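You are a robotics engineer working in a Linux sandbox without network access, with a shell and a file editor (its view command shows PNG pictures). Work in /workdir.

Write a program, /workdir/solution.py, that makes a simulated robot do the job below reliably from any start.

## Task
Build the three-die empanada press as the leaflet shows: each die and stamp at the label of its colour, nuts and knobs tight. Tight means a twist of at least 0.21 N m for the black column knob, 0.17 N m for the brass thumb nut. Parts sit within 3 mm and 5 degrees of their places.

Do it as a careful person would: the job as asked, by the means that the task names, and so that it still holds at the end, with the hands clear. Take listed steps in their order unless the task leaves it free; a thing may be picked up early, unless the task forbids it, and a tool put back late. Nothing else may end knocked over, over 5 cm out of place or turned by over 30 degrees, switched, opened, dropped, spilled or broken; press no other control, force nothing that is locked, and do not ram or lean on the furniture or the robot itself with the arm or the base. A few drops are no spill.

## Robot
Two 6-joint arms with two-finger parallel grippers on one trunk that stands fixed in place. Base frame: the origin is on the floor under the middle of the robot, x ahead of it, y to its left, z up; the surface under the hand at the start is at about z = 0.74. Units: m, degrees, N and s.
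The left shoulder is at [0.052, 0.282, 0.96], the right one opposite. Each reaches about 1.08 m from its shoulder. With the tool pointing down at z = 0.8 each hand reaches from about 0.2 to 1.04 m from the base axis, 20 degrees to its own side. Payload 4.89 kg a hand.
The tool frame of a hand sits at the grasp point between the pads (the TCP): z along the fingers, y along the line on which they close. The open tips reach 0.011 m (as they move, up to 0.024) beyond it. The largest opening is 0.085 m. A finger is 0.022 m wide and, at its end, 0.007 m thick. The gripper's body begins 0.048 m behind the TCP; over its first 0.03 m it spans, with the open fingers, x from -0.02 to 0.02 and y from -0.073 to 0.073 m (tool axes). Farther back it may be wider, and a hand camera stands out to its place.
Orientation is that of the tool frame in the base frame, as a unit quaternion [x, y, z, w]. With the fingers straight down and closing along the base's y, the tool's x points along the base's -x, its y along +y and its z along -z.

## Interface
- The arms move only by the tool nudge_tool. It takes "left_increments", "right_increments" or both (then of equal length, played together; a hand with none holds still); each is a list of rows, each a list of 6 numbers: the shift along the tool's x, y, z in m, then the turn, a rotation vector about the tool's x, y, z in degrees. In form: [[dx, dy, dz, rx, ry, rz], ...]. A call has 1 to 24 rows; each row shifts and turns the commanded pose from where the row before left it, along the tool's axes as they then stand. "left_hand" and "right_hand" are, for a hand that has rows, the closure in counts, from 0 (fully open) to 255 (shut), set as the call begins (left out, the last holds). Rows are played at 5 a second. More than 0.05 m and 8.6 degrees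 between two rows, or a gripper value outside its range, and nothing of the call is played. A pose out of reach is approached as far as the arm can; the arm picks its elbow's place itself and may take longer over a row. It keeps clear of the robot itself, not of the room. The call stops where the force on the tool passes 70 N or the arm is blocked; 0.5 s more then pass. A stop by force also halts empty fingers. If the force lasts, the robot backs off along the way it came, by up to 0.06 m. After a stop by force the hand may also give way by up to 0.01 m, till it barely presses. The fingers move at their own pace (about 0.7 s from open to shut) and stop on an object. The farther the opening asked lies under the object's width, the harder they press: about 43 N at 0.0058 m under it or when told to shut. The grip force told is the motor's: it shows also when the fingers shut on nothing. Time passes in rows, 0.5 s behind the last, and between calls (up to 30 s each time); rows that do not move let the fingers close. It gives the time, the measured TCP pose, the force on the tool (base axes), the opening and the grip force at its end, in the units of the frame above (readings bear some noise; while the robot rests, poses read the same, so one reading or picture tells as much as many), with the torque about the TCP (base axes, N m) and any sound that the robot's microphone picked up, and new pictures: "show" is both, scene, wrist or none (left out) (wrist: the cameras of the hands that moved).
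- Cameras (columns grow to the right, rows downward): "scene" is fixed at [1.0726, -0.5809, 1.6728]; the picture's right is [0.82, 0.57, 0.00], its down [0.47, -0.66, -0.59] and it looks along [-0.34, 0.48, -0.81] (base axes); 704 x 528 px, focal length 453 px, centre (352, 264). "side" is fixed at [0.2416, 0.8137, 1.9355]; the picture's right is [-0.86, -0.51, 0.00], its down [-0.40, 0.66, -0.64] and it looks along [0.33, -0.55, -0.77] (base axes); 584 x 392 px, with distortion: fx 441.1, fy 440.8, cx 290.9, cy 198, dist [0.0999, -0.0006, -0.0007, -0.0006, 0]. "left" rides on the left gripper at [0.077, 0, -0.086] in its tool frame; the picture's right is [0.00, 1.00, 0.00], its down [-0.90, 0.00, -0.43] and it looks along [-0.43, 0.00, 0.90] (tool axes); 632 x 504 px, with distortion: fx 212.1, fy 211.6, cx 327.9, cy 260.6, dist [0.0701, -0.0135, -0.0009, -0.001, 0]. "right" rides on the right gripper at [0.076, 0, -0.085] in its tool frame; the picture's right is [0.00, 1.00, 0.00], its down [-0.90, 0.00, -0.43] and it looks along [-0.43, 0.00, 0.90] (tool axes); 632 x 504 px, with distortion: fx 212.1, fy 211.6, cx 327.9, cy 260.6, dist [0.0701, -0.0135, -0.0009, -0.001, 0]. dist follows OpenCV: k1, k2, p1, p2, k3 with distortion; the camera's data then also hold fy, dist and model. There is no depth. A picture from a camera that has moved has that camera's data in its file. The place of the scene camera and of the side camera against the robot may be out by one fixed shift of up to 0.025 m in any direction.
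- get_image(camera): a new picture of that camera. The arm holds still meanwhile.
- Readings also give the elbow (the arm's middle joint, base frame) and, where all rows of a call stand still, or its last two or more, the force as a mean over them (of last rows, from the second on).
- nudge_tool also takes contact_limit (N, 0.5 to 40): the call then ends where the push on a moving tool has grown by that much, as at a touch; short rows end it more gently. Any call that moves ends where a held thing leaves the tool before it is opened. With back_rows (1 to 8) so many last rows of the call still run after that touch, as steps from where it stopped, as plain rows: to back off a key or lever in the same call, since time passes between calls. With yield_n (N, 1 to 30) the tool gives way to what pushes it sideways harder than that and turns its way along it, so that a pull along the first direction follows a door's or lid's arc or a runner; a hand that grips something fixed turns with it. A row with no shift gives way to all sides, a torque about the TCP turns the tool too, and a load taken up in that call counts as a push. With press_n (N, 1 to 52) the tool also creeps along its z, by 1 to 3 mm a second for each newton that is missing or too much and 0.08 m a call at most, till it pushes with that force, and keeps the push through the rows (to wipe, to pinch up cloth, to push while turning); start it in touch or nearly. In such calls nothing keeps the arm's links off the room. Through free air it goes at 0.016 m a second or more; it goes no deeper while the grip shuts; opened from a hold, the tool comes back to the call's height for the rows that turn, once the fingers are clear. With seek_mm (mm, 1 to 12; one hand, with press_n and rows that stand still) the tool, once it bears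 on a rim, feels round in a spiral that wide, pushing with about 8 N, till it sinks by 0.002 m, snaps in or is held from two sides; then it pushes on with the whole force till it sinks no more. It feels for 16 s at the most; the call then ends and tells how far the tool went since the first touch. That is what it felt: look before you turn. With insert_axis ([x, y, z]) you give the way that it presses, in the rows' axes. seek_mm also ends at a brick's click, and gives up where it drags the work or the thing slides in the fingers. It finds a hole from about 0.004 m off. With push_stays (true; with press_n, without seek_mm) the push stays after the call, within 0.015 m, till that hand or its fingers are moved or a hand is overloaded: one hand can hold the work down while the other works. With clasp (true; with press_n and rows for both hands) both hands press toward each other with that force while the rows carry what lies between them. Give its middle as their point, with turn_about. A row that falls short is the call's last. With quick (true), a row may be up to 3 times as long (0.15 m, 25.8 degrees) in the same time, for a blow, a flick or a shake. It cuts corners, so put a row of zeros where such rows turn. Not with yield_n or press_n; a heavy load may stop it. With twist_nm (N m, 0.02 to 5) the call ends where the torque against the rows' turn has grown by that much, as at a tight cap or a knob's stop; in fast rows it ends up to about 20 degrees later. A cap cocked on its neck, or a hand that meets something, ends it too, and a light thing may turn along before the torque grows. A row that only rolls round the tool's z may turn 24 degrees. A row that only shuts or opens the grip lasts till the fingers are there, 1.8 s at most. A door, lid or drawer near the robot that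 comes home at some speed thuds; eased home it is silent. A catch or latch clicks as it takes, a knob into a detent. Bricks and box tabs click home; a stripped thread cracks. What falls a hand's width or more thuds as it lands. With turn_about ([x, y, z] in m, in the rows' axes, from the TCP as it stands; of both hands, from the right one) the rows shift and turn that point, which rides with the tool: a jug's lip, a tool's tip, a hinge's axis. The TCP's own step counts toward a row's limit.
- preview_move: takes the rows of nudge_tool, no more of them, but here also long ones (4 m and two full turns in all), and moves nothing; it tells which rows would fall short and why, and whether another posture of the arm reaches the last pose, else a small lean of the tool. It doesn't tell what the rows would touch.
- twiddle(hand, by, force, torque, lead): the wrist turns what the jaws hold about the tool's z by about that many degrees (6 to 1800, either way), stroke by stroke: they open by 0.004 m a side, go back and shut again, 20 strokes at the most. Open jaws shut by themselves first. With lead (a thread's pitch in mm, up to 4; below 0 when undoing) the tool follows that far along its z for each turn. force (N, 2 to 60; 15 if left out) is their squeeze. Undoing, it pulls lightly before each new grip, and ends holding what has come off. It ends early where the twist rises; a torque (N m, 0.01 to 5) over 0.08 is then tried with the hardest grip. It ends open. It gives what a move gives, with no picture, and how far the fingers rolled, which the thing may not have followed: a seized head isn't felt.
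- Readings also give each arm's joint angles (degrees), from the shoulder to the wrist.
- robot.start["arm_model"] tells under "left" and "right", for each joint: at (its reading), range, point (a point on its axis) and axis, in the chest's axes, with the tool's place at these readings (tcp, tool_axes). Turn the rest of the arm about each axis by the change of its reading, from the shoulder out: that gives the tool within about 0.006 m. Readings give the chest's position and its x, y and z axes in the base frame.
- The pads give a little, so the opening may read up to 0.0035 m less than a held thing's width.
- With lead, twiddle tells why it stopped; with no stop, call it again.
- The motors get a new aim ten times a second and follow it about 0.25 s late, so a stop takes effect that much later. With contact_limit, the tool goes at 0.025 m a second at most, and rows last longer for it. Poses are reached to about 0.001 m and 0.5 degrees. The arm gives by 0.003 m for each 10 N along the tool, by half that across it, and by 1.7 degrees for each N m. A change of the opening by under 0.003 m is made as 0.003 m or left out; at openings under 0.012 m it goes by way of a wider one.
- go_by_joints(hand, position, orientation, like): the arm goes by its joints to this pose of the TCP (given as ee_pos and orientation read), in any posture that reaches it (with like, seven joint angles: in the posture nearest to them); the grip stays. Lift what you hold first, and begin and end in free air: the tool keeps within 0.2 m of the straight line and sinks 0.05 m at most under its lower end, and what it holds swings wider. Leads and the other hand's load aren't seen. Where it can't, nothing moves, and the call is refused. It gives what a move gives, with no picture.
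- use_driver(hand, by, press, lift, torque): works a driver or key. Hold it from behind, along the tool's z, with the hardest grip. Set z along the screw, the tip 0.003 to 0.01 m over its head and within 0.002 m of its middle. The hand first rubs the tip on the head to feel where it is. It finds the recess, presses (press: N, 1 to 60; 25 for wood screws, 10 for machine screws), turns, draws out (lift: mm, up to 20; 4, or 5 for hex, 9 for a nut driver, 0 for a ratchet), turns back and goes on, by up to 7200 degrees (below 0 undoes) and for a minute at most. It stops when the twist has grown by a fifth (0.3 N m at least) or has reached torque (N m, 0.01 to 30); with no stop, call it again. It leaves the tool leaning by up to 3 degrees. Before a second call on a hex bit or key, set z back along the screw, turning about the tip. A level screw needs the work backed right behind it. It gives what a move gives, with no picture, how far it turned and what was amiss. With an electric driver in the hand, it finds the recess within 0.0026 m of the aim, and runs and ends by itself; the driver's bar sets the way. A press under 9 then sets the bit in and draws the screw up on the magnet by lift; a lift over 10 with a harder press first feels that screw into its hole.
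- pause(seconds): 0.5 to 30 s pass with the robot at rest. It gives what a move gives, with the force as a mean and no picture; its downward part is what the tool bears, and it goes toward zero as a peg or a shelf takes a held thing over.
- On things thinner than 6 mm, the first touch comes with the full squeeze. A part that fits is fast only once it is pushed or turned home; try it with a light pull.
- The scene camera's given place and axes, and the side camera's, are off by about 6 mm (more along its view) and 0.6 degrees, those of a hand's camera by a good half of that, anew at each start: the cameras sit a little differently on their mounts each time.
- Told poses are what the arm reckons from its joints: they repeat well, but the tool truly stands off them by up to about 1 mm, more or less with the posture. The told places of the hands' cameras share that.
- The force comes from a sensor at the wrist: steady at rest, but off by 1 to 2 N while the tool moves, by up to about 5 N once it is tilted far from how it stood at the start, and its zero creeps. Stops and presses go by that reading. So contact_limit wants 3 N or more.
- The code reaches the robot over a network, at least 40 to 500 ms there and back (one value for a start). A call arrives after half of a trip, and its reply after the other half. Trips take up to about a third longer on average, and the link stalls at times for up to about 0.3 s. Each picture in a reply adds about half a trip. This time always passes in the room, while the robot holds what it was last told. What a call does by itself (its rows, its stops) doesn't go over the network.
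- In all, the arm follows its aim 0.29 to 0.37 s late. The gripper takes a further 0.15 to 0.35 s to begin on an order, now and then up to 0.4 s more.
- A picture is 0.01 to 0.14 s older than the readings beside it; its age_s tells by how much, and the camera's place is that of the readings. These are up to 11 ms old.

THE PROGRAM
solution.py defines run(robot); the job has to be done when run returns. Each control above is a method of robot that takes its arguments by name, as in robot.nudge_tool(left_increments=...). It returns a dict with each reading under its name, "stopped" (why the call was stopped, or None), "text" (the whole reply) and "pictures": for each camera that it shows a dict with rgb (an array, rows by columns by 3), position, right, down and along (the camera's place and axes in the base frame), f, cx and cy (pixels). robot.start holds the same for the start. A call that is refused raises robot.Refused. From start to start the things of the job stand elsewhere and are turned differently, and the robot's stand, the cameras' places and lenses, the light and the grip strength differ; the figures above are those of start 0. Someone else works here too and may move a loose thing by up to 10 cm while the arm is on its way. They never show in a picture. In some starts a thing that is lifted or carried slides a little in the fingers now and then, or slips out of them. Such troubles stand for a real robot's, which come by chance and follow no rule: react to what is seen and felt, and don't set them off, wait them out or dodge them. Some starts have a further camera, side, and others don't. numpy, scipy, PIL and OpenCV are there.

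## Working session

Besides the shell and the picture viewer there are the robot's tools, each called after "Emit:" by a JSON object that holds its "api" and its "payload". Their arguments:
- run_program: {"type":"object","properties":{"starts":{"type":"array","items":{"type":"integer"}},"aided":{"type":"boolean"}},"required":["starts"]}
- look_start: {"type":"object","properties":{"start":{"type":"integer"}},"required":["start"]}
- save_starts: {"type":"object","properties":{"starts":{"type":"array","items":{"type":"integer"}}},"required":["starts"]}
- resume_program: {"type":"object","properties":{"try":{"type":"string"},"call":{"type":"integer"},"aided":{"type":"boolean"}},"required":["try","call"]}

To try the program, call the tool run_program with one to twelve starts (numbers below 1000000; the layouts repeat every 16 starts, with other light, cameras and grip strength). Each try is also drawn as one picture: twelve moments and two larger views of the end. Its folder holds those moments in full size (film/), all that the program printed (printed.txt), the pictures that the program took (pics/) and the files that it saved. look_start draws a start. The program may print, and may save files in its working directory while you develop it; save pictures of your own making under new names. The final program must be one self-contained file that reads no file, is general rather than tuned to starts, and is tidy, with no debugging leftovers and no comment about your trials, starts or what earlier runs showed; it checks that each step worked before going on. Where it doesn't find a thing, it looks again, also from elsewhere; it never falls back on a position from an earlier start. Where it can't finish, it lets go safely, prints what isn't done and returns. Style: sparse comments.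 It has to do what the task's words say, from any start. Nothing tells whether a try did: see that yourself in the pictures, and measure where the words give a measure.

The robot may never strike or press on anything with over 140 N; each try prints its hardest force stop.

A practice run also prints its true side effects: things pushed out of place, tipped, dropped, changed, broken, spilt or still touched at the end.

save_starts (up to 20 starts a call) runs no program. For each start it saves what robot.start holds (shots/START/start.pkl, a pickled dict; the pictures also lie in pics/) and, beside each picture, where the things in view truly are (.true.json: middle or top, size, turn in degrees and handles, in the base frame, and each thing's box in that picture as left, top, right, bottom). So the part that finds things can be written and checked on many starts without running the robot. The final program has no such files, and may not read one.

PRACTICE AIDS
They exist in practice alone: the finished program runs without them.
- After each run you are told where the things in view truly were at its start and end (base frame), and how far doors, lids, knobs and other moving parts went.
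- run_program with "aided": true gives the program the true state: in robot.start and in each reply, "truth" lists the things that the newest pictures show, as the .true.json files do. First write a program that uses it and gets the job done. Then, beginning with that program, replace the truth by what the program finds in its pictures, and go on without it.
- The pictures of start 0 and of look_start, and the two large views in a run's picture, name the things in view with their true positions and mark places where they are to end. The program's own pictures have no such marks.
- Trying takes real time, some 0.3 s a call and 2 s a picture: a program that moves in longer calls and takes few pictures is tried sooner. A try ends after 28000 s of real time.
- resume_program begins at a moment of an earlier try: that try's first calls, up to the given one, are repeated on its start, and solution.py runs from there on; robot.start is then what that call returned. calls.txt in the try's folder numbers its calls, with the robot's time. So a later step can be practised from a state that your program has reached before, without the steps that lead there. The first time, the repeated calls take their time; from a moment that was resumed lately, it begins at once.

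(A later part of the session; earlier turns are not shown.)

Emit:
{"api": "run_program", "payload": {"starts": [0,14,13,2]}}

```text
start 0: the program ran to its end; ended at 206 s after 60 calls; force stops 0; side effects: none; picture: runs/011_start0/film.png
truly, at the start (base frame, m): red empanada die middle [0.641, 0.282, 0.75], turned 66.0 degrees; ejector pad middle [0.69, 0.385, 0.746], turned -113.0 degrees; red flavour stamp middle [0.678, -0.203, 0.757], turned -96.0 degrees; yellow empanada die middle [0.819, 0.201, 0.75], turned -90.0 degrees; ejector pad middle [0.664, 0.489, 0.746], turned -178.0 degrees; yellow flavour stamp middle [0.661, -0.132, 0.757], turned -109.0 degrees; green empanada die middle [0.866, 0.427, 0.75], turned -62.0 degrees; ejector pad middle [0.829, 0.059, 0.746], turned -105.0 degrees; green flavour stamp middle [0.684, -0.329, 0.757], turned -7.0 degrees; crimping platen middle [0.733, 0.043, 0.763], turned -92.0 degrees; blue clamp bar middle [0.908, 0.304, 0.745], turned -9.0 degrees; return spring middle [0.791, 0.45, 0.767], turned 59.0 degrees; stop collar middle [0.879, -0.502, 0.744], turned 31.0 degrees; return spring middle [0.648, 0.539, 0.767], turned -130.0 degrees; stop collar middle [0.65, -0.412, 0.744], turned -113.0 degrees; black column knob middle [0.873, -0.345, 0.751], turned 14.0 degrees
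truly, at the end (base frame, m): red empanada die middle [0.93, 0.11, 0.768], turned -90.0 degrees; ejector pad middle [0.69, 0.385, 0.746], turned -113.0 degrees; red flavour stamp middle [0.678, -0.203, 0.757], turned -96.0 degrees; yellow empanada die middle [0.93, 0.03, 0.768], turned -90.0 degrees; ejector pad middle [0.664, 0.489, 0.746], turned -178.0 degrees; yellow flavour stamp middle [0.661, -0.132, 0.757], turned -109.0 degrees; green empanada die middle [0.93, -0.05, 0.768], turned -90.0 degrees; ejector pad middle [0.829, 0.059, 0.746], turned -105.0 degrees; green flavour stamp middle [0.684, -0.329, 0.757], turned -7.0 degrees; crimping platen middle [0.733, 0.043, 0.763], turned -92.0 degrees; blue clamp bar middle [0.908, 0.304, 0.745], turned -9.0 degrees; return spring middle [0.791, 0.45, 0.767], turned 59.0 degrees; stop collar middle [0.879, -0.502, 0.744], turned 31.0 degrees; return spring middle [0.648, 0.539, 0.767], turned -130.0 degrees; stop collar middle [0.65, -0.412, 0.744], turned -113.0 degrees; black column knob middle [0.873, -0.345, 0.751], turned 14.0 degrees
~~~~~~~~~~^^^^^^^^^^^^^^^^^^^^^^^^^^^^^^^^^^^^^^^^^^^^^^^^^^
  File "solution.py", line 1266, in touch
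    raise Failed('the finger tips felt nothing')
<run_path>.Failed: the finger tips felt nothing

start 14: the program ran to its end; ended at 51 s after 16 calls; force stops 0; side effects: none; picture: runs/011_start14/film.png
truly, at the start (base frame, m): red empanada die middle [0.737, 0.329, 0.75], turned -68.0 degrees; ejector pad middle [0.862, 0.32, 0.746], turned -123.0 degrees; red flavour stamp middle [0.842, -0.209, 0.757], turned -147.0 degrees; yellow empanada die middle [0.961, 0.392, 0.75], turned -109.0 degrees; ejector pad middle [0.916, 0.132, 0.746], turned -147.0 degrees; yellow flavour stamp middle [0.731, -0.18, 0.757], turned -12.0 degrees; green empanada die middle [0.795, 0.442, 0.75], turned 34.0 degrees; ejector pad middle [0.938, 0.51, 0.746], turned -32.0 degrees; green flavour stamp middle [0.734, -0.234, 0.757], turned 120.0 degrees; crimping platen middle [0.732, 0.092, 0.763], turned -93.0 degrees; blue clamp bar middle [0.891, -0.013, 0.745], turned -90.0 degrees; return spring middle [0.84, 0.522, 0.767], turned -79.0 degrees; stop collar middle [0.955, -0.251, 0.744], turned 169.0 degrees; return spring middle [0.717, 0.484, 0.767], turned -90.0 degrees; stop collar middle [0.945, -0.188, 0.744], turned -13.0 degrees; black column knob middle [0.908, -0.302, 0.751], turned -102.0 degrees
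truly, at the end (base frame, m): red empanada die middle [0.737, 0.329, 0.75], turned -68.0 degrees; ejector pad middle [0.862, 0.32, 0.746], turned -123.0 degrees; red flavour stamp middle [0.842, -0.209, 0.757], turned -147.0 degrees; yellow empanada die middle [0.961, 0.392, 0.75], turned -109.0 degrees; ejector pad middle [0.916, 0.132, 0.746], turned -147.0 degrees; yellow flavour stamp middle [0.731, -0.18, 0.757], turned -12.0 degrees; green empanada die middle [0.795, 0.442, 0.75], turned 34.0 degrees; ejector pad middle [0.938, 0.51, 0.746], turned -32.0 degrees; green flavour stamp middle [0.734, -0.234, 0.757], turned 120.0 degrees; crimping platen middle [0.732, 0.092, 0.763], turned -93.0 degrees; blue clamp bar middle [0.891, -0.013, 0.745], turned -90.0 degrees; return spring middle [0.84, 0.522, 0.767], turned -79.0 degrees; stop collar middle [0.955, -0.251, 0.744], turned 169.0 degrees; return spring middle [0.717, 0.484, 0.767], turned -90.0 degrees; stop collar middle [0.945, -0.188, 0.744], turned -13.0 degrees; black column knob middle [0.908, -0.302, 0.751], turned -102.0 degrees
           ~~~~~~~~~~^^^^^^^^^^^^^^^^^^^
  File "solution.py", line 1262, in touch
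    raise Failed('the finger tips cannot get to the spot')
<run_path>.Failed: the finger tips cannot get to the spot

start 13: the program ran to its end; ended at 204 s after 61 calls; force stops 0; side effects: none; picture: runs/011_start13/film.png
truly, at the start (base frame, m): red empanada die middle [0.716, 0.121, 0.75], turned 150.0 degrees; ejector pad middle [1.014, 0.201, 0.746], turned 98.0 degrees; red flavour stamp middle [0.681, -0.309, 0.757], turned -100.0 degrees; yellow empanada die middle [0.83, 0.127, 0.75], turned 76.0 degrees; ejector pad middle [0.672, 0.394, 0.746], turned 17.0 degrees; yellow flavour stamp middle [0.759, -0.382, 0.757], turned -86.0 degrees; green empanada die middle [0.862, 0.322, 0.75], turned -68.0 degrees; ejector pad middle [0.637, 0.213, 0.746], turned -102.0 degrees; green flavour stamp middle [0.749, -0.469, 0.757], turned -34.0 degrees; crimping platen middle [0.652, -0.105, 0.763], turned -88.0 degrees; blue clamp bar middle [0.759, -0.108, 0.745], turned 84.0 degrees; return spring middle [0.836, 0.025, 0.767], turned 24.0 degrees; stop collar middle [0.777, -0.293, 0.744], turned 82.0 degrees; return spring middle [0.827, 0.433, 0.767], turned 91.0 degrees; stop collar middle [0.644, -0.502, 0.744], turned -176.0 degrees; black column knob middle [0.661, -0.42, 0.751], turned -66.0 degrees
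truly, at the end (base frame, m): red empanada die middle [0.929, 0.01, 0.768], turned -90.0 degrees; ejector pad middle [1.014, 0.201, 0.746], turned 98.0 degrees; red flavour stamp middle [0.681, -0.309, 0.757], turned -100.0 degrees; yellow empanada die middle [0.93, -0.07, 0.768], turned -90.0 degrees; ejector pad middle [0.672, 0.394, 0.746], turned 17.0 degrees; yellow flavour stamp middle [0.759, -0.382, 0.757], turned -86.0 degrees; green empanada die middle [0.93, -0.151, 0.768], turned -90.0 degrees; ejector pad middle [0.637, 0.213, 0.746], turned -102.0 degrees; green flavour stamp middle [0.749, -0.469, 0.757], turned -34.0 degrees; crimping platen middle [0.652, -0.105, 0.763], turned -88.0 degrees; blue clamp bar middle [0.759, -0.108, 0.745], turned 84.0 degrees; return spring middle [0.836, 0.025, 0.767], turned 24.0 degrees; stop collar middle [0.777, -0.293, 0.744], turned 82.0 degrees; return spring middle [0.827, 0.433, 0.767], turned 91.0 degrees; stop collar middle [0.644, -0.502, 0.744], turned -176.0 degrees; black column knob middle [0.661, -0.42, 0.751], turned -66.0 degrees
~~~~~~~~~~^^^^^^^^^^^^^^^^^^^^^^^^^^^^^^^^^^^^^^^^^^^^^^^^^^
  File "solution.py", line 1266, in touch
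    raise Failed('the finger tips felt nothing')
<run_path>.Failed: the finger tips felt nothing

start 2: the program ran to its end; ended at 61 s after 18 calls; force stops 1, the hardest at 70 N; side effects: none; picture: runs/011_start2/film.png
truly, at the start (base frame, m): red empanada die middle [0.71, 0.379, 0.75], turned -85.0 degrees; ejector pad middle [0.998, 0.494, 0.746], turned 146.0 degrees; red flavour stamp middle [0.7, -0.102, 0.757], turned 65.0 degrees; yellow empanada die middle [0.797, 0.254, 0.75], turned -55.0 degrees; ejector pad middle [0.677, 0.604, 0.746], turned -78.0 degrees; yellow flavour stamp middle [0.707, -0.047, 0.757], turned 177.0 degrees; green empanada die middle [0.853, 0.362, 0.75], turned -39.0 degrees; ejector pad middle [0.695, 0.483, 0.746], turned -58.0 degrees; green flavour stamp middle [0.792, -0.235, 0.757], turned -144.0 degrees; crimping platen middle [0.686, 0.158, 0.763], turned -90.0 degrees; blue clamp bar middle [0.872, -0.02, 0.745], turned -104.0 degrees; return spring middle [0.646, 0.541, 0.767], turned -13.0 degrees; stop collar middle [0.758, 0.017, 0.744], turned 25.0 degrees; return spring middle [0.903, 0.258, 0.767], turned -19.0 degrees; stop collar middle [0.898, -0.241, 0.744], turned -106.0 degrees; black column knob middle [0.872, -0.339, 0.751], turned 153.0 degrees
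truly, at the end (base frame, m): red empanada die middle [0.71, 0.379, 0.75], turned -85.0 degrees; ejector pad middle [0.998, 0.494, 0.746], turned 146.0 degrees; red flavour stamp middle [0.7, -0.102, 0.757], turned 65.0 degrees; yellow empanada die middle [0.797, 0.254, 0.75], turned -55.0 degrees; ejector pad middle [0.677, 0.604, 0.746], turned -78.0 degrees; yellow flavour stamp middle [0.707, -0.047, 0.757], turned 177.0 degrees; green empanada die middle [0.853, 0.362, 0.75], turned -39.0 degrees; ejector pad middle [0.695, 0.483, 0.746], turned -58.0 degrees; green flavour stamp middle [0.792, -0.235, 0.757], turned -144.0 degrees; crimping platen middle [0.686, 0.158, 0.763], turned -90.0 degrees; blue clamp bar middle [0.872, -0.02, 0.745], turned -104.0 degrees; return spring middle [0.646, 0.541, 0.767], turned -13.0 degrees; stop collar middle [0.758, 0.017, 0.744], turned 25.0 degrees; return spring middle [0.903, 0.258, 0.767], turned -19.0 degrees; stop collar middle [0.898, -0.241, 0.744], turned -106.0 degrees; black column knob middle [0.872, -0.339, 0.751], turned 153.0 degrees
h>.Failed: the right arm was stopped: stopped in row 19 (right hand): the force on the tool passed its limit at 70 N (the readings are from after the stop); the commanded pose is now the measured one
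```

```bash
cd /workdir; ls; wc -l src/*.py dev/*.py; cat src/a_geo.py src/b_models.py
```

```text
dev
pics
runs
shots
solution.py
src
start0
  160 src/a_geo.py
  164 src/b_models.py
  210 src/c_vision.py
  135 src/c_world.py
  126 src/d_arm.py
  213 src/e_plan.py
  263 src/f_job.py
   64 src/g_steps.py
   16 dev/ba0.py
   27 dev/ba1.py
   36 dev/cam.py
   23 dev/col0.py
   43 dev/dry.py
   23 dev/e1.py
   25 dev/e2.py
   21 dev/e3.py
   25 dev/fake.py
   61 dev/hook.py
   34 dev/kin.py
   40 dev/lib0.py
   63 dev/lib1.py
   10 dev/lib2.py
   18 dev/m1.py
   15 dev/mont.py
   42 dev/off.py
   15 dev/t1.py
   17 dev/t2.py
   49 dev/vis0.py
 1938 total
"""Assembles the three-die empanada press, guided by the two hand cameras and the wrist force."""
import functools
import itertools
import math

import cv2
import numpy as np
from scipy.spatial.transform import Rotation

MM = 0.001
UP = np.array([0.0, 0.0, 1.0])


class Failed(Exception):
    """A step did not work out; it may be tried again."""


# ---------------------------------------------------------------- frames

def rx(deg):
    c, s = math.cos(math.radians(deg)), math.sin(math.radians(deg))
    return np.array([[1, 0, 0], [0, c, -s], [0, s, c]])


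def ry(deg):
    c, s = math.cos(math.radians(deg)), math.sin(math.radians(deg))
    return np.array([[c, 0, s], [0, 1, 0], [-s, 0, c]])


def rz(deg):
    c, s = math.cos(math.radians(deg)), math.sin(math.radians(deg))
    return np.array([[c, -s, 0], [s, c, 0], [0, 0, 1]])


def from_rotvec(v):
    return cv2.Rodrigues(np.array(v, float))[0]


def rotvec(R):
    return Rotation.from_matrix(R).as_rotvec()


def pose(p=(0, 0, 0), R=None):
    T = np.eye(4)
    T[:3, 3] = p
    if R is not None:
        T[:3, :3] = R
    return T


def inverse(T):
    return pose(-T[:3, :3].T @ T[:3, 3], T[:3, :3].T)


def apply(T, points):
    return np.asarray(points) @ T[:3, :3].T + T[:3, 3]


def shifted(T, d):
    return pose(T[:3, 3] + d, T[:3, :3])


def turned(T, R, centre):
    return pose(centre + R @ (T[:3, 3] - centre), R @ T[:3, :3])


def spun(T, deg, centre):
    return turned(T, rz(deg), centre)


def between(A, B, step, turn):
    """Poses from just after A up to B, no more than a step and a turn (degrees) apart."""
    d, v = B[:3, 3] - A[:3, 3], rotvec(A[:3, :3].T @ B[:3, :3])
    n = max(1, math.ceil(max(np.linalg.norm(d) / step, math.degrees(np.linalg.norm(v)) / turn) - 1e-6))
    return [pose(A[:3, 3] + d * k / n, A[:3, :3] @ from_rotvec(v * k / n)) for k in range(1, n + 1)]


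def wrap(deg, period=360):
    return (deg + period / 2) % period - period / 2


def yaw_of(T):
    return math.degrees(math.atan2(T[1, 0], T[0, 0]))


def tilt_of(T):
    return math.degrees(math.acos(np.clip(T[2, 2], -1, 1)))


def apart(A, B):
    return float(np.linalg.norm(A[:2, 3] - B[:2, 3]))


def tool_axes(heading, lean, spin):
    """Fingers leaning towards a heading. Spin 0 has the camera below the hand, 180 above it."""
    return rz(heading) @ ry(-lean) @ rz(spin) @ np.diag([-1.0, 1.0, -1.0])


# ---------------------------------------------------------------- arm and gripper

JOINT_LOW = np.array([-168, -93, 0, 8, -64, -168, -173.5])
JOINT_HIGH = np.array([168, 110, 0, 162, 271, 168, 173.5])
UPPER_ARM, FOREARM, WRIST_OFFSET, WRIST_LINK, HAND = 0.425, 0.392, 0.134, 0.1, 0.242
FLIP_TOOL = np.diag([-1.0, 1.0, -1.0])


def shoulder(side):
    return np.array([0.06, 0.42 * side, 0.96])


def joints_for(side, T, flipped=False):
    """Joint angles for a tool pose, or None where it is out of reach."""
    w = T[:3, 3] - HAND * T[:3, 2] - shoulder(side)
    r = math.hypot(w[0], w[1])
    if r < 0.25:
        return None
    pan = math.degrees(math.atan2(w[1], w[0]) + side * math.asin(WRIST_OFFSET / r))
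    M = rz(-pan) @ T[:3, :3] @ FLIP_TOOL
    sway = math.degrees(math.asin(max(-1.0, min(1.0, -M[1, 2]))))
    pitch = math.degrees(math.atan2(M[0, 2], M[2, 2]))
    roll = math.degrees(math.atan2(M[1, 0], M[1, 1]))
    if flipped:
        sway, pitch, roll = 180 - sway, pitch + 180, roll + 180
    u = math.sqrt(r * r - WRIST_OFFSET ** 2) - WRIST_LINK * math.cos(math.radians(pitch))
    v = w[2] + WRIST_LINK * math.sin(math.radians(pitch))
    c = (u * u + v * v - UPPER_ARM ** 2 - FOREARM ** 2) / (2 * UPPER_ARM * FOREARM)
    if abs(c) > 1:
        return None
    bend = math.acos(c)
    lift = math.atan2(u, v) - math.atan2(FOREARM * math.sin(bend), UPPER_ARM + FOREARM * c)
    lift, bend = math.degrees(lift), math.degrees(bend)
    q = np.array([-side * pan, lift, 0, bend, (lift + bend - pitch + 76) % 360 - 76,
                  wrap(90 + side * sway), wrap(side * roll)])
    return q if (q >= JOINT_LOW).all() and (q <= JOINT_HIGH).all() else None


def arm_at(side, q):
    """The tool pose, and balls (x, y, z, radius) that cover the forearm and the wrist."""
    A = rz(-side * q[0])
    B = A @ ry(q[1] + q[3] - q[4])
    R = B @ rx(side * (q[5] - 90)) @ rz(side * q[6]) @ FLIP_TOOL
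    elbow = shoulder(side) + A @ ry(q[1])[:, 2] * UPPER_ARM
    forearm_end = elbow + A @ ry(q[1] + q[3])[:, 2] * FOREARM
    knuckle = forearm_end - side * WRIST_OFFSET * A[:, 1]
    wrist = knuckle + WRIST_LINK * B[:, 0]
    chain = [(elbow, forearm_end, 0.05), (forearm_end + side * 0.02 * A[:, 1], knuckle, 0.046),
             (knuckle - 0.03 * B[:, 0], wrist, 0.047), (wrist - 0.02 * R[:, 2], wrist + 0.11 * R[:, 2], 0.046)]
    f = np.linspace(0, 1, 6)[:, None]
    balls = np.vstack([np.c_[a + (b - a) * f, np.full(6, r)] for a, b, r in chain])
    return pose(wrist + HAND * R[:, 2], R), balls


def tip_reach(opening):
    """How far the finger tips lie beyond the TCP."""
    return math.sqrt(0.0575 ** 2 - (opening / 2 - 0.0057) ** 2) - 0.033


def counts(opening):
    return int(np.clip(round(255 * (1 - opening / 0.085)), 0, 255))


# ---------------------------------------------------------------- shapes of the parts

def rectangle(w, h, x=0.0, y=0.0):
    return np.array([[-w, -h], [w, -h], [w, h], [-w, h]]) / 2 + [x, y]


def circle(diameter, x=0.0, y=0.0, n=24):
    a = np.arange(n) * 2 * np.pi / n
    return np.c_[np.cos(a), np.sin(a)] * diameter / 2 / math.cos(math.pi / n) + [x, y]


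def mirrored(half):
    return np.array(half + [(-x, y) for x, y in reversed(half)], float)


def outline(polygon, coarseness=1.0):
    """Points along a polygon, with their tangents and outward normals."""
    points, tangents = [], []
    for a, b in zip(polygon, np.roll(polygon, -1, 0)):
        length = np.linalg.norm(b - a)
        n = max(1, round(min(length / (3.5 * MM), math.sqrt(length / (0.3 * MM))) / coarseness))
        points += [a + (b - a) * (k + 0.5) / n for k in range(n)]
        tangents += [(b - a) / length] * n
    tangents = np.array(tangents)
    return np.array(points), tangents, tangents[:, ::-1] * [1, -1]


def with_z(xy, z):
    return np.c_[xy, np.full(len(xy), z)]


class Prism:
    """An upright convex prism, given in mm."""

    def __init__(self, polygon, z0, z1, seen=True):
        self.polygon, self.z0, self.z1, self.seen = np.array(polygon) * MM, z0 * MM, z1 * MM, seen
        self.smooth = len(polygon) > 8
        side = np.roll(self.polygon, -1, 0) - self.polygon
        self.normals = side[:, ::-1] * [1, -1] / np.linalg.norm(side, axis=1, keepdims=True)
        self.planes = np.vstack([with_z(self.normals, 0), UP, -UP])
        self.offsets = np.r_[(self.normals * self.polygon).sum(1), self.z1, -self.z0]
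        self.corners = np.vstack([with_z(self.polygon, self.z0), with_z(self.polygon, self.z1)])
        self.low, self.high = self.corners.min(0), self.corners.max(0)

    def edges(self):
        """Rows of: point, tangent, the normals of the two faces that meet there, and whether they crease."""
        p, t, n = outline(self.polygon)
        rows = [np.c_[with_z(p, z), with_z(t, 0), with_z(n, 0), np.tile(face, (len(p), 1)), np.ones(len(p))]
                for z, face in ((self.z1, UP), (self.z0, -UP))]
        count = max(2, min(8, round((self.z1 - self.z0) / (4 * MM))))
        m = len(self.polygon)
        for k in range(count):
            z = self.z0 + (self.z1 - self.z0) * (k + 0.5) / count
            rows.append(np.c_[with_z(self.polygon, z), np.tile(UP, (m, 1)), with_z(self.normals, 0),
                              with_z(np.roll(self.normals, 1, 0), 0), np.full(m, not self.smooth)])
        return np.vstack(rows)

    def hides(self, points, eye, margin):
        """Which of the points lie behind this prism, grown by the margin, as seen from the eye."""
        gap = self.offsets + margin - points @ self.planes.T
        rate = (eye - points) @ self.planes.T
        t = gap / np.where(np.abs(rate) < 1e-12, 1e-12, rate)
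        enter = np.where(rate < 0, t, 0).max(1)
        leave = np.where(rate >= 0, t, 1).min(1)
        return leave > np.maximum(enter, 0)

    def distance(self, points):
        flat = (points[:, :2] @ self.normals.T - self.offsets[:-2]).max(1)
        if not self.smooth:
            box = np.maximum(self.low[:2] - points[:, :2], points[:, :2] - self.high[:2])
            flat = np.where((box > 0).all(1), np.hypot(box[:, 0], box[:, 1]), flat)
        tall = np.maximum(self.z0 - points[:, 2], points[:, 2] - self.z1)
        return np.where((flat > 0) & (tall > 0), np.hypot(flat, tall), np.maximum(flat, tall))


class Shape:
    """Prisms, the first being the main body, and outlines (marks) on its top face."""

    def __init__(self, prisms, marks=(), period=360):
        self.prisms, self.period = prisms, period
        body = prisms[0]
        self.top, self.height = body.z1, max(p.z1 for p in prisms)
        self.marks = [np.array(m) * MM for m in marks]
        rows = [p.edges() for p in prisms if p.seen]
        for p, t, _ in map(outline, self.marks):
            rows.append(np.c_[with_z(p, self.top), with_z(t, 0), np.tile([0, 0, 1, 0, 0, 1, 1], (len(p), 1))])
        self.edges = np.vstack(rows)
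        self.corners = np.vstack([p.corners for p in prisms])
        self.radius = float(np.linalg.norm(self.corners[:, :2], axis=1).max())
        self.centre = np.array([0, 0, self.height / 2])
        face = outline(body.polygon)
        self.face = with_z(face[0] - 3 * MM * face[2], self.top)

    def edges_seen(self, eye):
        e = self.edges
        a, b = (((eye - e[:, :3]) * e[:, k:k + 3]).sum(1) > 0 for k in (6, 9))
        e = e[(a != b) | (a & b & (e[:, 12] > 0))]
        if len(self.prisms) > 1:
            e = e[~np.any([p.hides(e[:, :3], eye, -0.3 * MM) for p in self.prisms], 0)]
        return e[:, :3], e[:, 3:6]


STATIONS = (-80 * MM, 0.0, 80 * MM)
COLUMNS = (-145 * MM, 145 * MM)
STUDS = (-40 * MM, 40 * MM)
SHAPES = {
    'die': Shape([Prism(rectangle(76, 48), 0, 20)],
                 [mirrored([(6.3, -11.5), (17.5, -6.6), (25.3, 2), (28, 13.3), (25.6, 17.4)])]),
    'pad': Shape([Prism(mirrored([(6, -13.3), (17, -8.5), (24.2, 0.2), (26.6, 10.3), (25, 13.5)]), 0, 12)]),
    'spring': Shape([Prism(circle(22), 0, 55)], period=0),
    'platen': Shape([Prism(rectangle(320, 54), 3.5, 14)] + [Prism(circle(5.7, x, n=12), 14, 47) for x in (-40, 40)],
                    [circle(16.8, -145, n=16), circle(12.8, 145, n=16), [(-125, 0), (-115, -22), (-105, 0)]]
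                    + [rectangle(17.8, 17.8, x) for x in (-80, 0, 80)]),
    'collar': Shape([Prism(circle(26), 0, 9)], [circle(8.6, n=12)], period=0),
    'knob': Shape([Prism(circle(31.2), 7, 22), Prism(circle(17), 0, 7, seen=False)], period=0),
    'stamp': Shape([Prism(circle(28), 22, 34), Prism(rectangle(16, 16), 0, 22, seen=False)], period=0),
    'bar': Shape([Prism(rectangle(196, 24), 0, 10)], [circle(7.6, x, n=12) for x in (-40, 40)], period=180),
    'nut': Shape([Prism(circle(23.4), 5, 19), Prism(circle(15), 0, 5, seen=False)], period=0),
    'base': Shape([Prism(rectangle(338, 102), 0, 18)]
                  + [Prism(circle(d, x), 18, 83) for d, x in ((15, -145), (11, 145))]
                  + [Prism(circle(7, x, n=12), 83, 103) for x in (-145, 145)], period=180),
}
LABELS = [rectangle(60, 14.3, x / MM, -40) * MM for x in STATIONS]

# Carries prisms whose outline is drawn in the tool's y and z, and whose height runs along its x.
FINGER_PLANE = pose(R=np.array([[0.0, 0, 1], [1, 0, 0], [0, 1, 0]]))


def finger_prisms(opening):
    w, t = opening / 2 / MM, tip_reach(opening) / MM
    pieces = [([(w, t), (w, t - 38), (w + 15, t - 38), (w + 7.5, t)], 11),
              ([(w + 2, t - 37), (w + 2, t - 52), (w + 31, t - 64), (w + 29, t - 52), (w + 15, t - 30)], 14),
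              ([(w + 1, t - 42), (7, -60), (7, -74), (w + 14, -74), (w + 14, t - 42)], 20),
              ([(w + 12, t - 39), (w + 31, t - 58), (62 + w / 4, -72), (60, -88), (20, -88)], 14)]
    prisms = [Prism(rectangle(76, 56, 0, -106), -38, 38), Prism(rectangle(60, 30, 0, -63), -20, 20)]
    for points, half in pieces:
        for side in (1, -1):
            hull = cv2.convexHull(np.float32(points) * np.float32([side, 1]))[:, 0].astype(float)
            prisms.append(Prism(hull, -half, half))
    return prisms


@functools.lru_cache(maxsize=None)
def hand_balls(opening_mm):
    """Points on the gripper and balls around its camera, as rows (x, y, z, radius) in the tool frame."""
    balls = [[0.075, y, -0.102, 0.03] for y in (-0.015, 0.015)] + [[0.045, 0, -0.115, 0.025]]
    for prism in finger_prisms(opening_mm * MM):
        step = 5.6 * MM if prism.z1 < 12 * MM else 10 * MM
        ring = np.vstack([np.linspace(a, b, math.ceil(np.linalg.norm(b - a) / step), endpoint=False)
                          for a, b in zip(prism.polygon, np.roll(prism.polygon, -1, 0))])
        for x in np.linspace(prism.z0, prism.z1, math.ceil((prism.z1 - prism.z0) / step) + 1):
            balls += [[x, y, z, 0] for y, z in ring]
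    return np.array(balls)


class Part:
    def __init__(self, kind, T, colour=None):
        self.kind, self.shape, self.T, self.colour = kind, SHAPES[kind], T, colour
        self.fitted = False

    def __str__(self):
        return f'{self.colour} {self.kind}' if self.colour else self.kind
```

```bash
cd /workdir; cat src/c_vision.py src/c_world.py
```

```text
# ---------------------------------------------------------------- pictures

TABLE_Z = 0.74
BENCH_LOW, BENCH_HIGH = np.array([0.52, -0.68]), np.array([1.16, 0.74])
BENCH_GRID = with_z(np.mgrid[0.62:0.95:0.012, -0.45:0.5:0.012].reshape(2, -1).T, TABLE_Z)


def sample(image, uv):
    uv = uv.astype(np.float32)
    if uv.ndim == 2:
        return sample(image, uv[None])[0]
    return cv2.remap(image, uv[..., 0], uv[..., 1], cv2.INTER_LINEAR, borderMode=cv2.BORDER_REPLICATE)


class View:
    """A hand camera's picture. `mount` corrects the camera's told place and axes, and is shared by its views."""

    def __init__(self, picture, tool, opening, mount):
        self.rgb = np.asarray(picture['rgb'])[..., :3]
        self.image = cv2.GaussianBlur(self.rgb.astype(np.float32), (0, 0), 0.6)
        u, _, v = np.linalg.svd(np.array([picture['right'], picture['down'], picture['along']], float).T)
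        self.told = pose(picture['position'], u @ v)
        self.focal = np.array([picture['f'], picture.get('fy', picture['f'])])
        self.middle = np.array([picture['cx'], picture['cy']])
        self.dist = picture.get('dist', [0] * 5)
        self.tool, self.opening, self.mount = tool, opening, mount
        self.fingers = finger_prisms(opening)
        self.free = np.zeros(self.rgb.shape[:2], np.uint8)
        self.free[5:-5, 5:-5] = 1
        for prism in self.fingers:
            corners = apply(inverse(self.camera) @ tool @ FINGER_PLANE, prism.corners)
            uv = self.pixels(corners[corners[:, 2] > 0.008])
            cv2.fillConvexPoly(self.free, cv2.convexHull(np.int32(uv)), 0)
        self.free = cv2.erode(self.free, np.ones((13, 13), np.uint8)).astype(np.float32)
        uv = self.project(BENCH_GRID)
        colours = sample(self.image, uv)[sample(self.free, uv) > 0.99]
        self.table = np.median(colours if len(colours) > 20 else self.image[self.free > 0], axis=0)

    @property
    def camera(self):
        return self.told @ pose(self.mount[:3], from_rotvec(self.mount[3:]))

    def pixels(self, q):
        z = np.maximum(q[..., 2], 1e-3)
        x, y = np.clip(q[..., 0] / z, -2.2, 2.2), np.clip(q[..., 1] / z, -2.2, 2.2)
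        k1, k2, p1, p2, k3 = self.dist
        r = np.minimum(x * x + y * y, 4.0)
        g = 1 + r * (k1 + r * (k2 + r * k3))
        xy = np.stack([x * g + 2 * p1 * x * y + p2 * (r + 2 * x * x),
                       y * g + p1 * (r + 2 * y * y) + 2 * p2 * x * y], -1)
        return xy * self.focal.astype(q.dtype) + self.middle.astype(q.dtype)

    def project(self, points):
        return self.pixels(apply(inverse(self.camera), points))

    def shows(self, points, others=(), close=False):
        """Which points are in sight. With `close` they may lie in front of the fingers."""
        eye, uv = self.camera[:3, 3], self.project(points)
        clear = sample(self.free, uv) > 0.99
        if close:
            to = inverse(self.tool @ FINGER_PLANE)
            clear = ~np.any([p.hides(apply(to, points), apply(to, eye), 1.2 * MM) for p in self.fingers], 0)
            clear &= ((uv > 6) & (uv < np.array(self.rgb.shape[1::-1]) - 6)).all(1)
        for part in others:
            to = inverse(part.T)
            for prism in part.shape.prisms:
                if clear.any():
                    clear &= ~prism.hides(apply(to, points), apply(to, eye), -0.3 * MM if part.fitted else MM)
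        return clear

    def tint(self, rgb):
        """Lightness, red against green and green against blue, all relative to the table."""
        c = np.log((rgb + 10) / (self.table + 10))
        return np.stack([c.mean(-1), c[..., 0] - c[..., 1], c[..., 1] - c[..., 2]], -1)

    def edges_near(self, points, tangents, reach, weights=None):
        """For each model point: the best edge across it within reach, its normal and its strength."""
        uv = self.project(points)
        along = self.project(points + tangents * 1e-4) - uv
        along /= np.linalg.norm(along, axis=1, keepdims=True) + 1e-12
        normal = along[:, ::-1] * [1, -1]
        steps = np.arange(-reach - 1.0, reach + 1.1, 0.5)
        line = uv[:, None] + steps[None, :, None] * normal[:, None]
        profile = sum(sample(self.image, line + k * along[:, None]) for k in (-1, 0, 1)) / 3
        slope = profile[:, 2:] - profile[:, :-2]
        if weights is None:
            slope = np.linalg.norm(slope, axis=2) * 15 / np.sqrt(profile[:, 1:-1].mean(2) + 60)
        else:
            slope = (slope * weights[:, None]).sum(2)
        steps = steps[2:-2]
        peak = (slope[:, 1:-1] >= slope[:, 2:]) & (slope[:, 1:-1] > slope[:, :-2])
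        merit = np.sqrt(np.maximum(slope[:, 1:-1], 0)) * peak * np.exp(-0.7 * (steps / reach) ** 2)
        best, k = merit.argmax(1), np.arange(len(points))
        a, b, c = slope[k, best], slope[k, best + 1], slope[k, best + 2]
        offset = steps[best] + np.clip(0.25 * (a - c) / np.minimum(a - 2 * b + c, -1e-6), -0.5, 0.5)
        return uv + offset[:, None] * normal, normal, b * (merit.max(1) > 0)


def solve(residuals, x, spread, scale, rounds=3):
    """Robust Gauss-Newton on pixel residuals, with a prior of the given spread around zero."""
    free = np.flatnonzero(spread)
    for _ in range(rounds):
        r, weight = residuals(x)
        J = np.array([(residuals(x + 1e-5 * np.eye(len(x))[k])[0] - r) / 1e-5 for k in free]).T
        weight = weight / (1 + (r / scale) ** 2)
        prior = 1 / spread[free] ** 2
        x = x.copy()
        x[free] -= np.linalg.solve(J.T @ (J * weight[:, None]) + np.diag(prior), J.T @ (weight * r) + prior * x[free])
    return x


def moved(T, x, centre, axes=np.eye(3)):
    return shifted(turned(T, from_rotvec(axes @ x[3:6]), centre), axes @ x[:3])


def trust(strength):
    return np.clip((strength - 4) / 8, 0, 1)


def fit(shape, T, views, spread, others=(), reaches=(4, 2.5, 1.5), close=False, axes=np.eye(3)):
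    """Fits a shape's edges to the views. Returns its pose, the share of edges found and how many are in sight."""
    centre, x, spread = apply(T, shape.centre), np.zeros(6), np.array(spread, float)
    sights = []
    for view in views:
        p, t = shape.edges_seen(apply(inverse(T), view.camera[:3, 3]))
        keep = view.shows(apply(T, p), others, close)
        if keep.sum() >= 8:
            sights.append((view, p[keep], t[keep]))
    if not sights:
        return T, 0.0, 0
    for reach in reaches:
        now = moved(T, x, centre, axes)
        found = [v.edges_near(apply(now, p), t @ now[:3, :3].T, reach) for v, p, t in sights]
        weight = trust(np.concatenate([f[2] for f in found]))

        def residuals(x):
            at = moved(T, x, centre, axes)
            return np.concatenate([((v.project(apply(at, p)) - uv) * n).sum(1)
                                   for (v, p, _), (uv, n, _) in zip(sights, found)]), weight
        x = solve(residuals, x, spread, 0.3 * reach)
    r = residuals(x)[0]
    return moved(T, x, centre, axes), float(np.mean(weight * np.exp(-(r / 1.2) ** 2))), len(r)


def leeway(mm, degrees):
    return np.r_[np.array(mm) * MM, np.radians(degrees)]


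def lying_freely(shape):
    return leeway((20, 20, 0), (0, 0, 15 if shape.period else 0))


def tint_of(shape, T, views):
    points = apply(T, shape.face)
    tints = [v.tint(sample(v.image, v.project(points)))[v.shows(points)] for v in views]
    tints = np.vstack(tints)
    return np.median(tints, axis=0) if len(tints) else np.zeros(3)


class Plane:
    """The views laid over one another on a level plane: the mean edge direction and the mean tint."""
    CELL = 1.8 * MM

    def __init__(self, views, z, low, high):
        self.low = np.array(low)
        xs, ys = (np.arange(a, b, self.CELL) for a, b in zip(low, high))
        points = np.stack(np.broadcast_arrays(xs[None], ys[:, None], z), -1).astype(np.float32)
        total = np.zeros(points.shape[:2], np.float32)
        self.edge, self.tint = total.astype(np.complex64), np.zeros_like(points)
        for view in views:
            q = cv2.transform(points, np.float32(inverse(view.camera)[:3]))
            uv = view.pixels(q).astype(np.float32)
            weight = cv2.erode(sample(view.free, uv), np.ones((3, 3))) * (0.09 / np.maximum((q * q).sum(2), 0.06)) ** 2
            if weight.max() < 0.02:
                continue
            tint = view.tint(sample(view.image, uv))
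            gx, gy = (cv2.Sobel(tint, cv2.CV_32F, *d, scale=0.125) for d in ((1, 0), (0, 1)))
            doubled = (gx * gx - gy * gy).sum(2) + 2j * (gx * gy).sum(2)
            self.edge += weight * doubled / (np.abs(doubled) + 0.03 ** 2)
            self.tint += weight[..., None] * tint
            total += weight
        self.seen = total > 0.04
        self.edge = (self.edge / (total + 0.02)).astype(np.complex64)
        self.tint = (self.tint / (total[..., None] + 0.02)).astype(np.float32)

    def match(self, shape, gate, count):
        """The places (x, y, yaw) where the shape's top face fits best."""
        pieces = [outline(p) for p in [shape.prisms[0].polygon] + shape.marks]
        points, normals = np.vstack([p[0] for p in pieces]), np.vstack([p[2] for p in pieces])
        pad = int(shape.radius / self.CELL) + 2
        edge = np.pad(self.edge, pad)
        stride = 2 if shape.radius > 0.06 else 1
        rows, columns = (stride * k for k in np.nonzero(gate[::stride, ::stride]))
        flat = (rows + pad) * edge.shape[1] + columns + pad
        best, best_yaw = np.full(len(flat), -1.0), np.zeros(len(flat))
        for yaw in np.arange(0, shape.period or 1, math.degrees(3 * MM / shape.radius)):
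            R = rz(yaw)[:2, :2]
            cells = np.rint(points @ R.T / self.CELL).astype(int)
            facing = np.conj((normals @ R.T @ [1, 1j]) ** 2).astype(np.complex64)
            score = (edge.ravel()[flat[:, None] + cells[:, 1] * edge.shape[1] + cells[:, 0]] @ facing).real
            best_yaw = np.where(score > best, yaw, best_yaw)
            best = np.maximum(best, score)
        xy, places = self.low + np.c_[columns, rows] * self.CELL, []
        while len(places) < count and len(best) and best.max() > 0.12 * len(points):
            k = best.argmax()
            places.append((*xy[k], best_yaw[k], best[k] / len(points)))
            best[np.linalg.norm(xy - xy[k], axis=1) < 12 * MM] = -1
        return places


# ---------------------------------------------------------------- finding things

HUES = {'red': 8, 'orange': 50, 'yellow': 76, 'green': 122, 'blue': -128}
LABEL_EDGE = {'red': (1, -0.5, 0), 'yellow': (1, 0, -0.5), 'green': (0, 1, -1)}
STOCK = {'platen': 1, 'bar': 1, 'die': 3, 'pad': 3, 'stamp': 3, 'knob': 2, 'collar': 2, 'nut': 2, 'spring': 2}
FLAVOURS = ('red', 'yellow', 'green')


def hue_off(tint, colour):
    return np.abs(wrap(np.degrees(np.arctan2(tint[..., 2], tint[..., 1])) - HUES[colour]))


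def flavour_of(tint):
    return min(FLAVOURS, key=lambda c: hue_off(tint, c))


def could_be(kind, tint):
    """Whether a tint on the top face suits a kind of part."""
    light, vivid = tint[..., 0], np.hypot(tint[..., 1], tint[..., 2])

    def near(colour, degrees):
        return (hue_off(tint, colour) < degrees) & (vivid > 0.16)
    if kind in ('die', 'stamp'):
        return near('red', 24) | near('yellow', 20) | near('green', 26)
    if kind in ('platen', 'pad'):
        return (vivid < 0.4) & (light > (0.03 if kind == 'pad' else -0.9))
    if kind in ('knob', 'spring'):
        return (vivid < 0.45) & (light < (-0.35 if kind == 'knob' else -0.15))
    return {'base': near('green', 40), 'bar': near('blue', 35), 'collar': near('orange', 17),
            'nut': near('yellow', 22)}[kind]


def find_base(views, table):
    shape = SHAPES['base']
    plane = Plane(views, table + shape.top, BENCH_LOW, BENCH_HIGH)
    green = cv2.blur(could_be('base', plane.tint).astype(np.float32), (35, 35))
    places = plane.match(shape, green > 0.7, 1)
    if not places:
        return None
    x, y, yaw, _ = places[0]
    options = []
    for half_turn in (0, 180):
        T = pose([x, y, table], rz(yaw + half_turn))
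        tints = []
        for label in LABELS:
            p, _, n = outline(label)
            points = apply(T, with_z(p - 3.5 * MM * n, shape.top))
            tints.append(np.median(sample(plane.tint, (points[:, :2] - plane.low) / plane.CELL), axis=0))
        options += [(sum(hue_off(t, c) for t, c in zip(tints, order)), order, T)
                    for order in itertools.permutations(FLAVOURS)]
    _, order, T = min(options, key=lambda o: o[0])
    return T, order


def calibrate(views, T, order, height_doubt):
    """Fits one camera's mount, and the base as that arm reckons it, to the labels and the columns."""
    shape, mount = SHAPES['base'], views[0].mount
    pieces = [outline(label, 0.4) for label in LABELS]
    points = with_z(np.vstack([p[0] for p in pieces]), shape.top + 0.5 * MM)
    tangents = with_z(np.vstack([p[1] for p in pieces]), 0)
    weights = np.vstack([np.tile(LABEL_EDGE[c], (len(p[0]), 1)) for c, p in zip(order, pieces)])
    spread = np.r_[[6 * MM] * 3, [0.01] * 3, 0.02, 0.02, height_doubt, 0, 0, 0.1]
    x, base = np.r_[mount, np.zeros(6)], Part('base', T)
    base.fitted = True
    for reach in (8, 8, 6, 4, 3, 2, 2):
        base.T = now = moved(T, x[6:], T[:3, 3])
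        found = []
        for view in views:
            keep = view.shows(apply(now, points), [base])
            if keep.sum() > 20:
                p = points[keep]
                found.append((view, p, *view.edges_near(apply(now, p), tangents[keep] @ now[:3, :3].T, reach,
                                                        weights[keep])))
        if len(found) < 3:
            raise Failed('the labels of the base are not in sight')
        weight = trust(np.concatenate([f[4] for f in found]))

        def residuals(x):
            mount[:] = x[:6]
            at = moved(T, x[6:], T[:3, 3])
            return np.concatenate([((v.project(apply(at, p)) - uv) * n).sum(1) for v, p, uv, n, _ in found]), weight
        x = solve(residuals, x, spread, reach / 6)
    error = float(np.median(np.abs(residuals(x)[0])))
    return moved(T, x[6:], T[:3, 3]), error


def clash(a, b, gap=-2 * MM):
    """Whether the footprints of two parts come nearer than the gap."""
    if apart(a.T, b.T) > a.shape.radius + b.shape.radius + gap:
        return False
    for one, other in ((a, b), (b, a)):
        body = other.shape.prisms[0]
        points = apply(inverse(other.T) @ one.T, np.vstack([one.shape.face, one.shape.edges[:, :3]]))
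        points[:, 2] = (body.z0 + body.z1) / 2
        if (body.distance(points) < gap).any():
            return True
    return False


def nearest_views(shape, T, views, count=4):
    near = sorted(views, key=lambda v: np.linalg.norm(v.camera[:3, 3] - T[:3, 3]))
    return list(itertools.islice((v for v in near if v.shows(apply(T, shape.face)).mean() > 0.5), count))


def detect(wanted, views, table, known, low=BENCH_LOW, high=BENCH_HIGH):
    """Finds upright parts on the table, as many of each kind as wanted, clear of the known ones."""
    ground = Plane(views, table, low, high)
    plain = (np.hypot(ground.tint[..., 1], ground.tint[..., 2]) < 0.13) & (np.abs(ground.tint[..., 0] + 0.2) < 0.55)
    seen = cv2.blur(ground.seen.astype(np.float32), (61, 61))
    on_table = cv2.blur((plain & ground.seen).astype(np.float32), (61, 61)) > 0.4 * seen
    places = []
    for kind, count in wanted.items():
        shape = SHAPES[kind]
        plane = Plane(views, table + shape.top, low, high)
        gate = on_table & (cv2.blur(np.abs(plane.edge), (21, 21)) > 0.08)
        gate &= cv2.blur(could_be(kind, plane.tint).astype(np.float32), (7, 7)) > 0.45
        places += [(merit, kind, pose([x, y, table], rz(yaw)))
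                   for x, y, yaw, merit in plane.match(shape, gate, 4 * count + 6)]
    found = []
    for merit, kind, T in sorted(places, key=lambda p: -p[0]):
        shape, part = SHAPES[kind], Part(kind, T)
        if sum(p.kind == kind for p in found) == wanted[kind] or any(clash(part, p) for p in known + found):
            continue
        near = nearest_views(shape, T, views)
        part.T, share, _ = max((fit(shape, T @ pose(R=rz(a)), near, lying_freely(shape), known + found)
                                for a in ((0, 180) if kind in ('die', 'platen') else (0,))), key=lambda f: f[1])
        tint = tint_of(shape, part.T, near)
        part.info = (merit, share, tint)
        if share < 0.55 or share + merit < (0.9 if kind == 'spring' else 1.15) or not could_be(kind, tint):
            continue
        if kind in ('die', 'stamp'):
            part.colour = flavour_of(tint)
        found.append(part)
    return found
```

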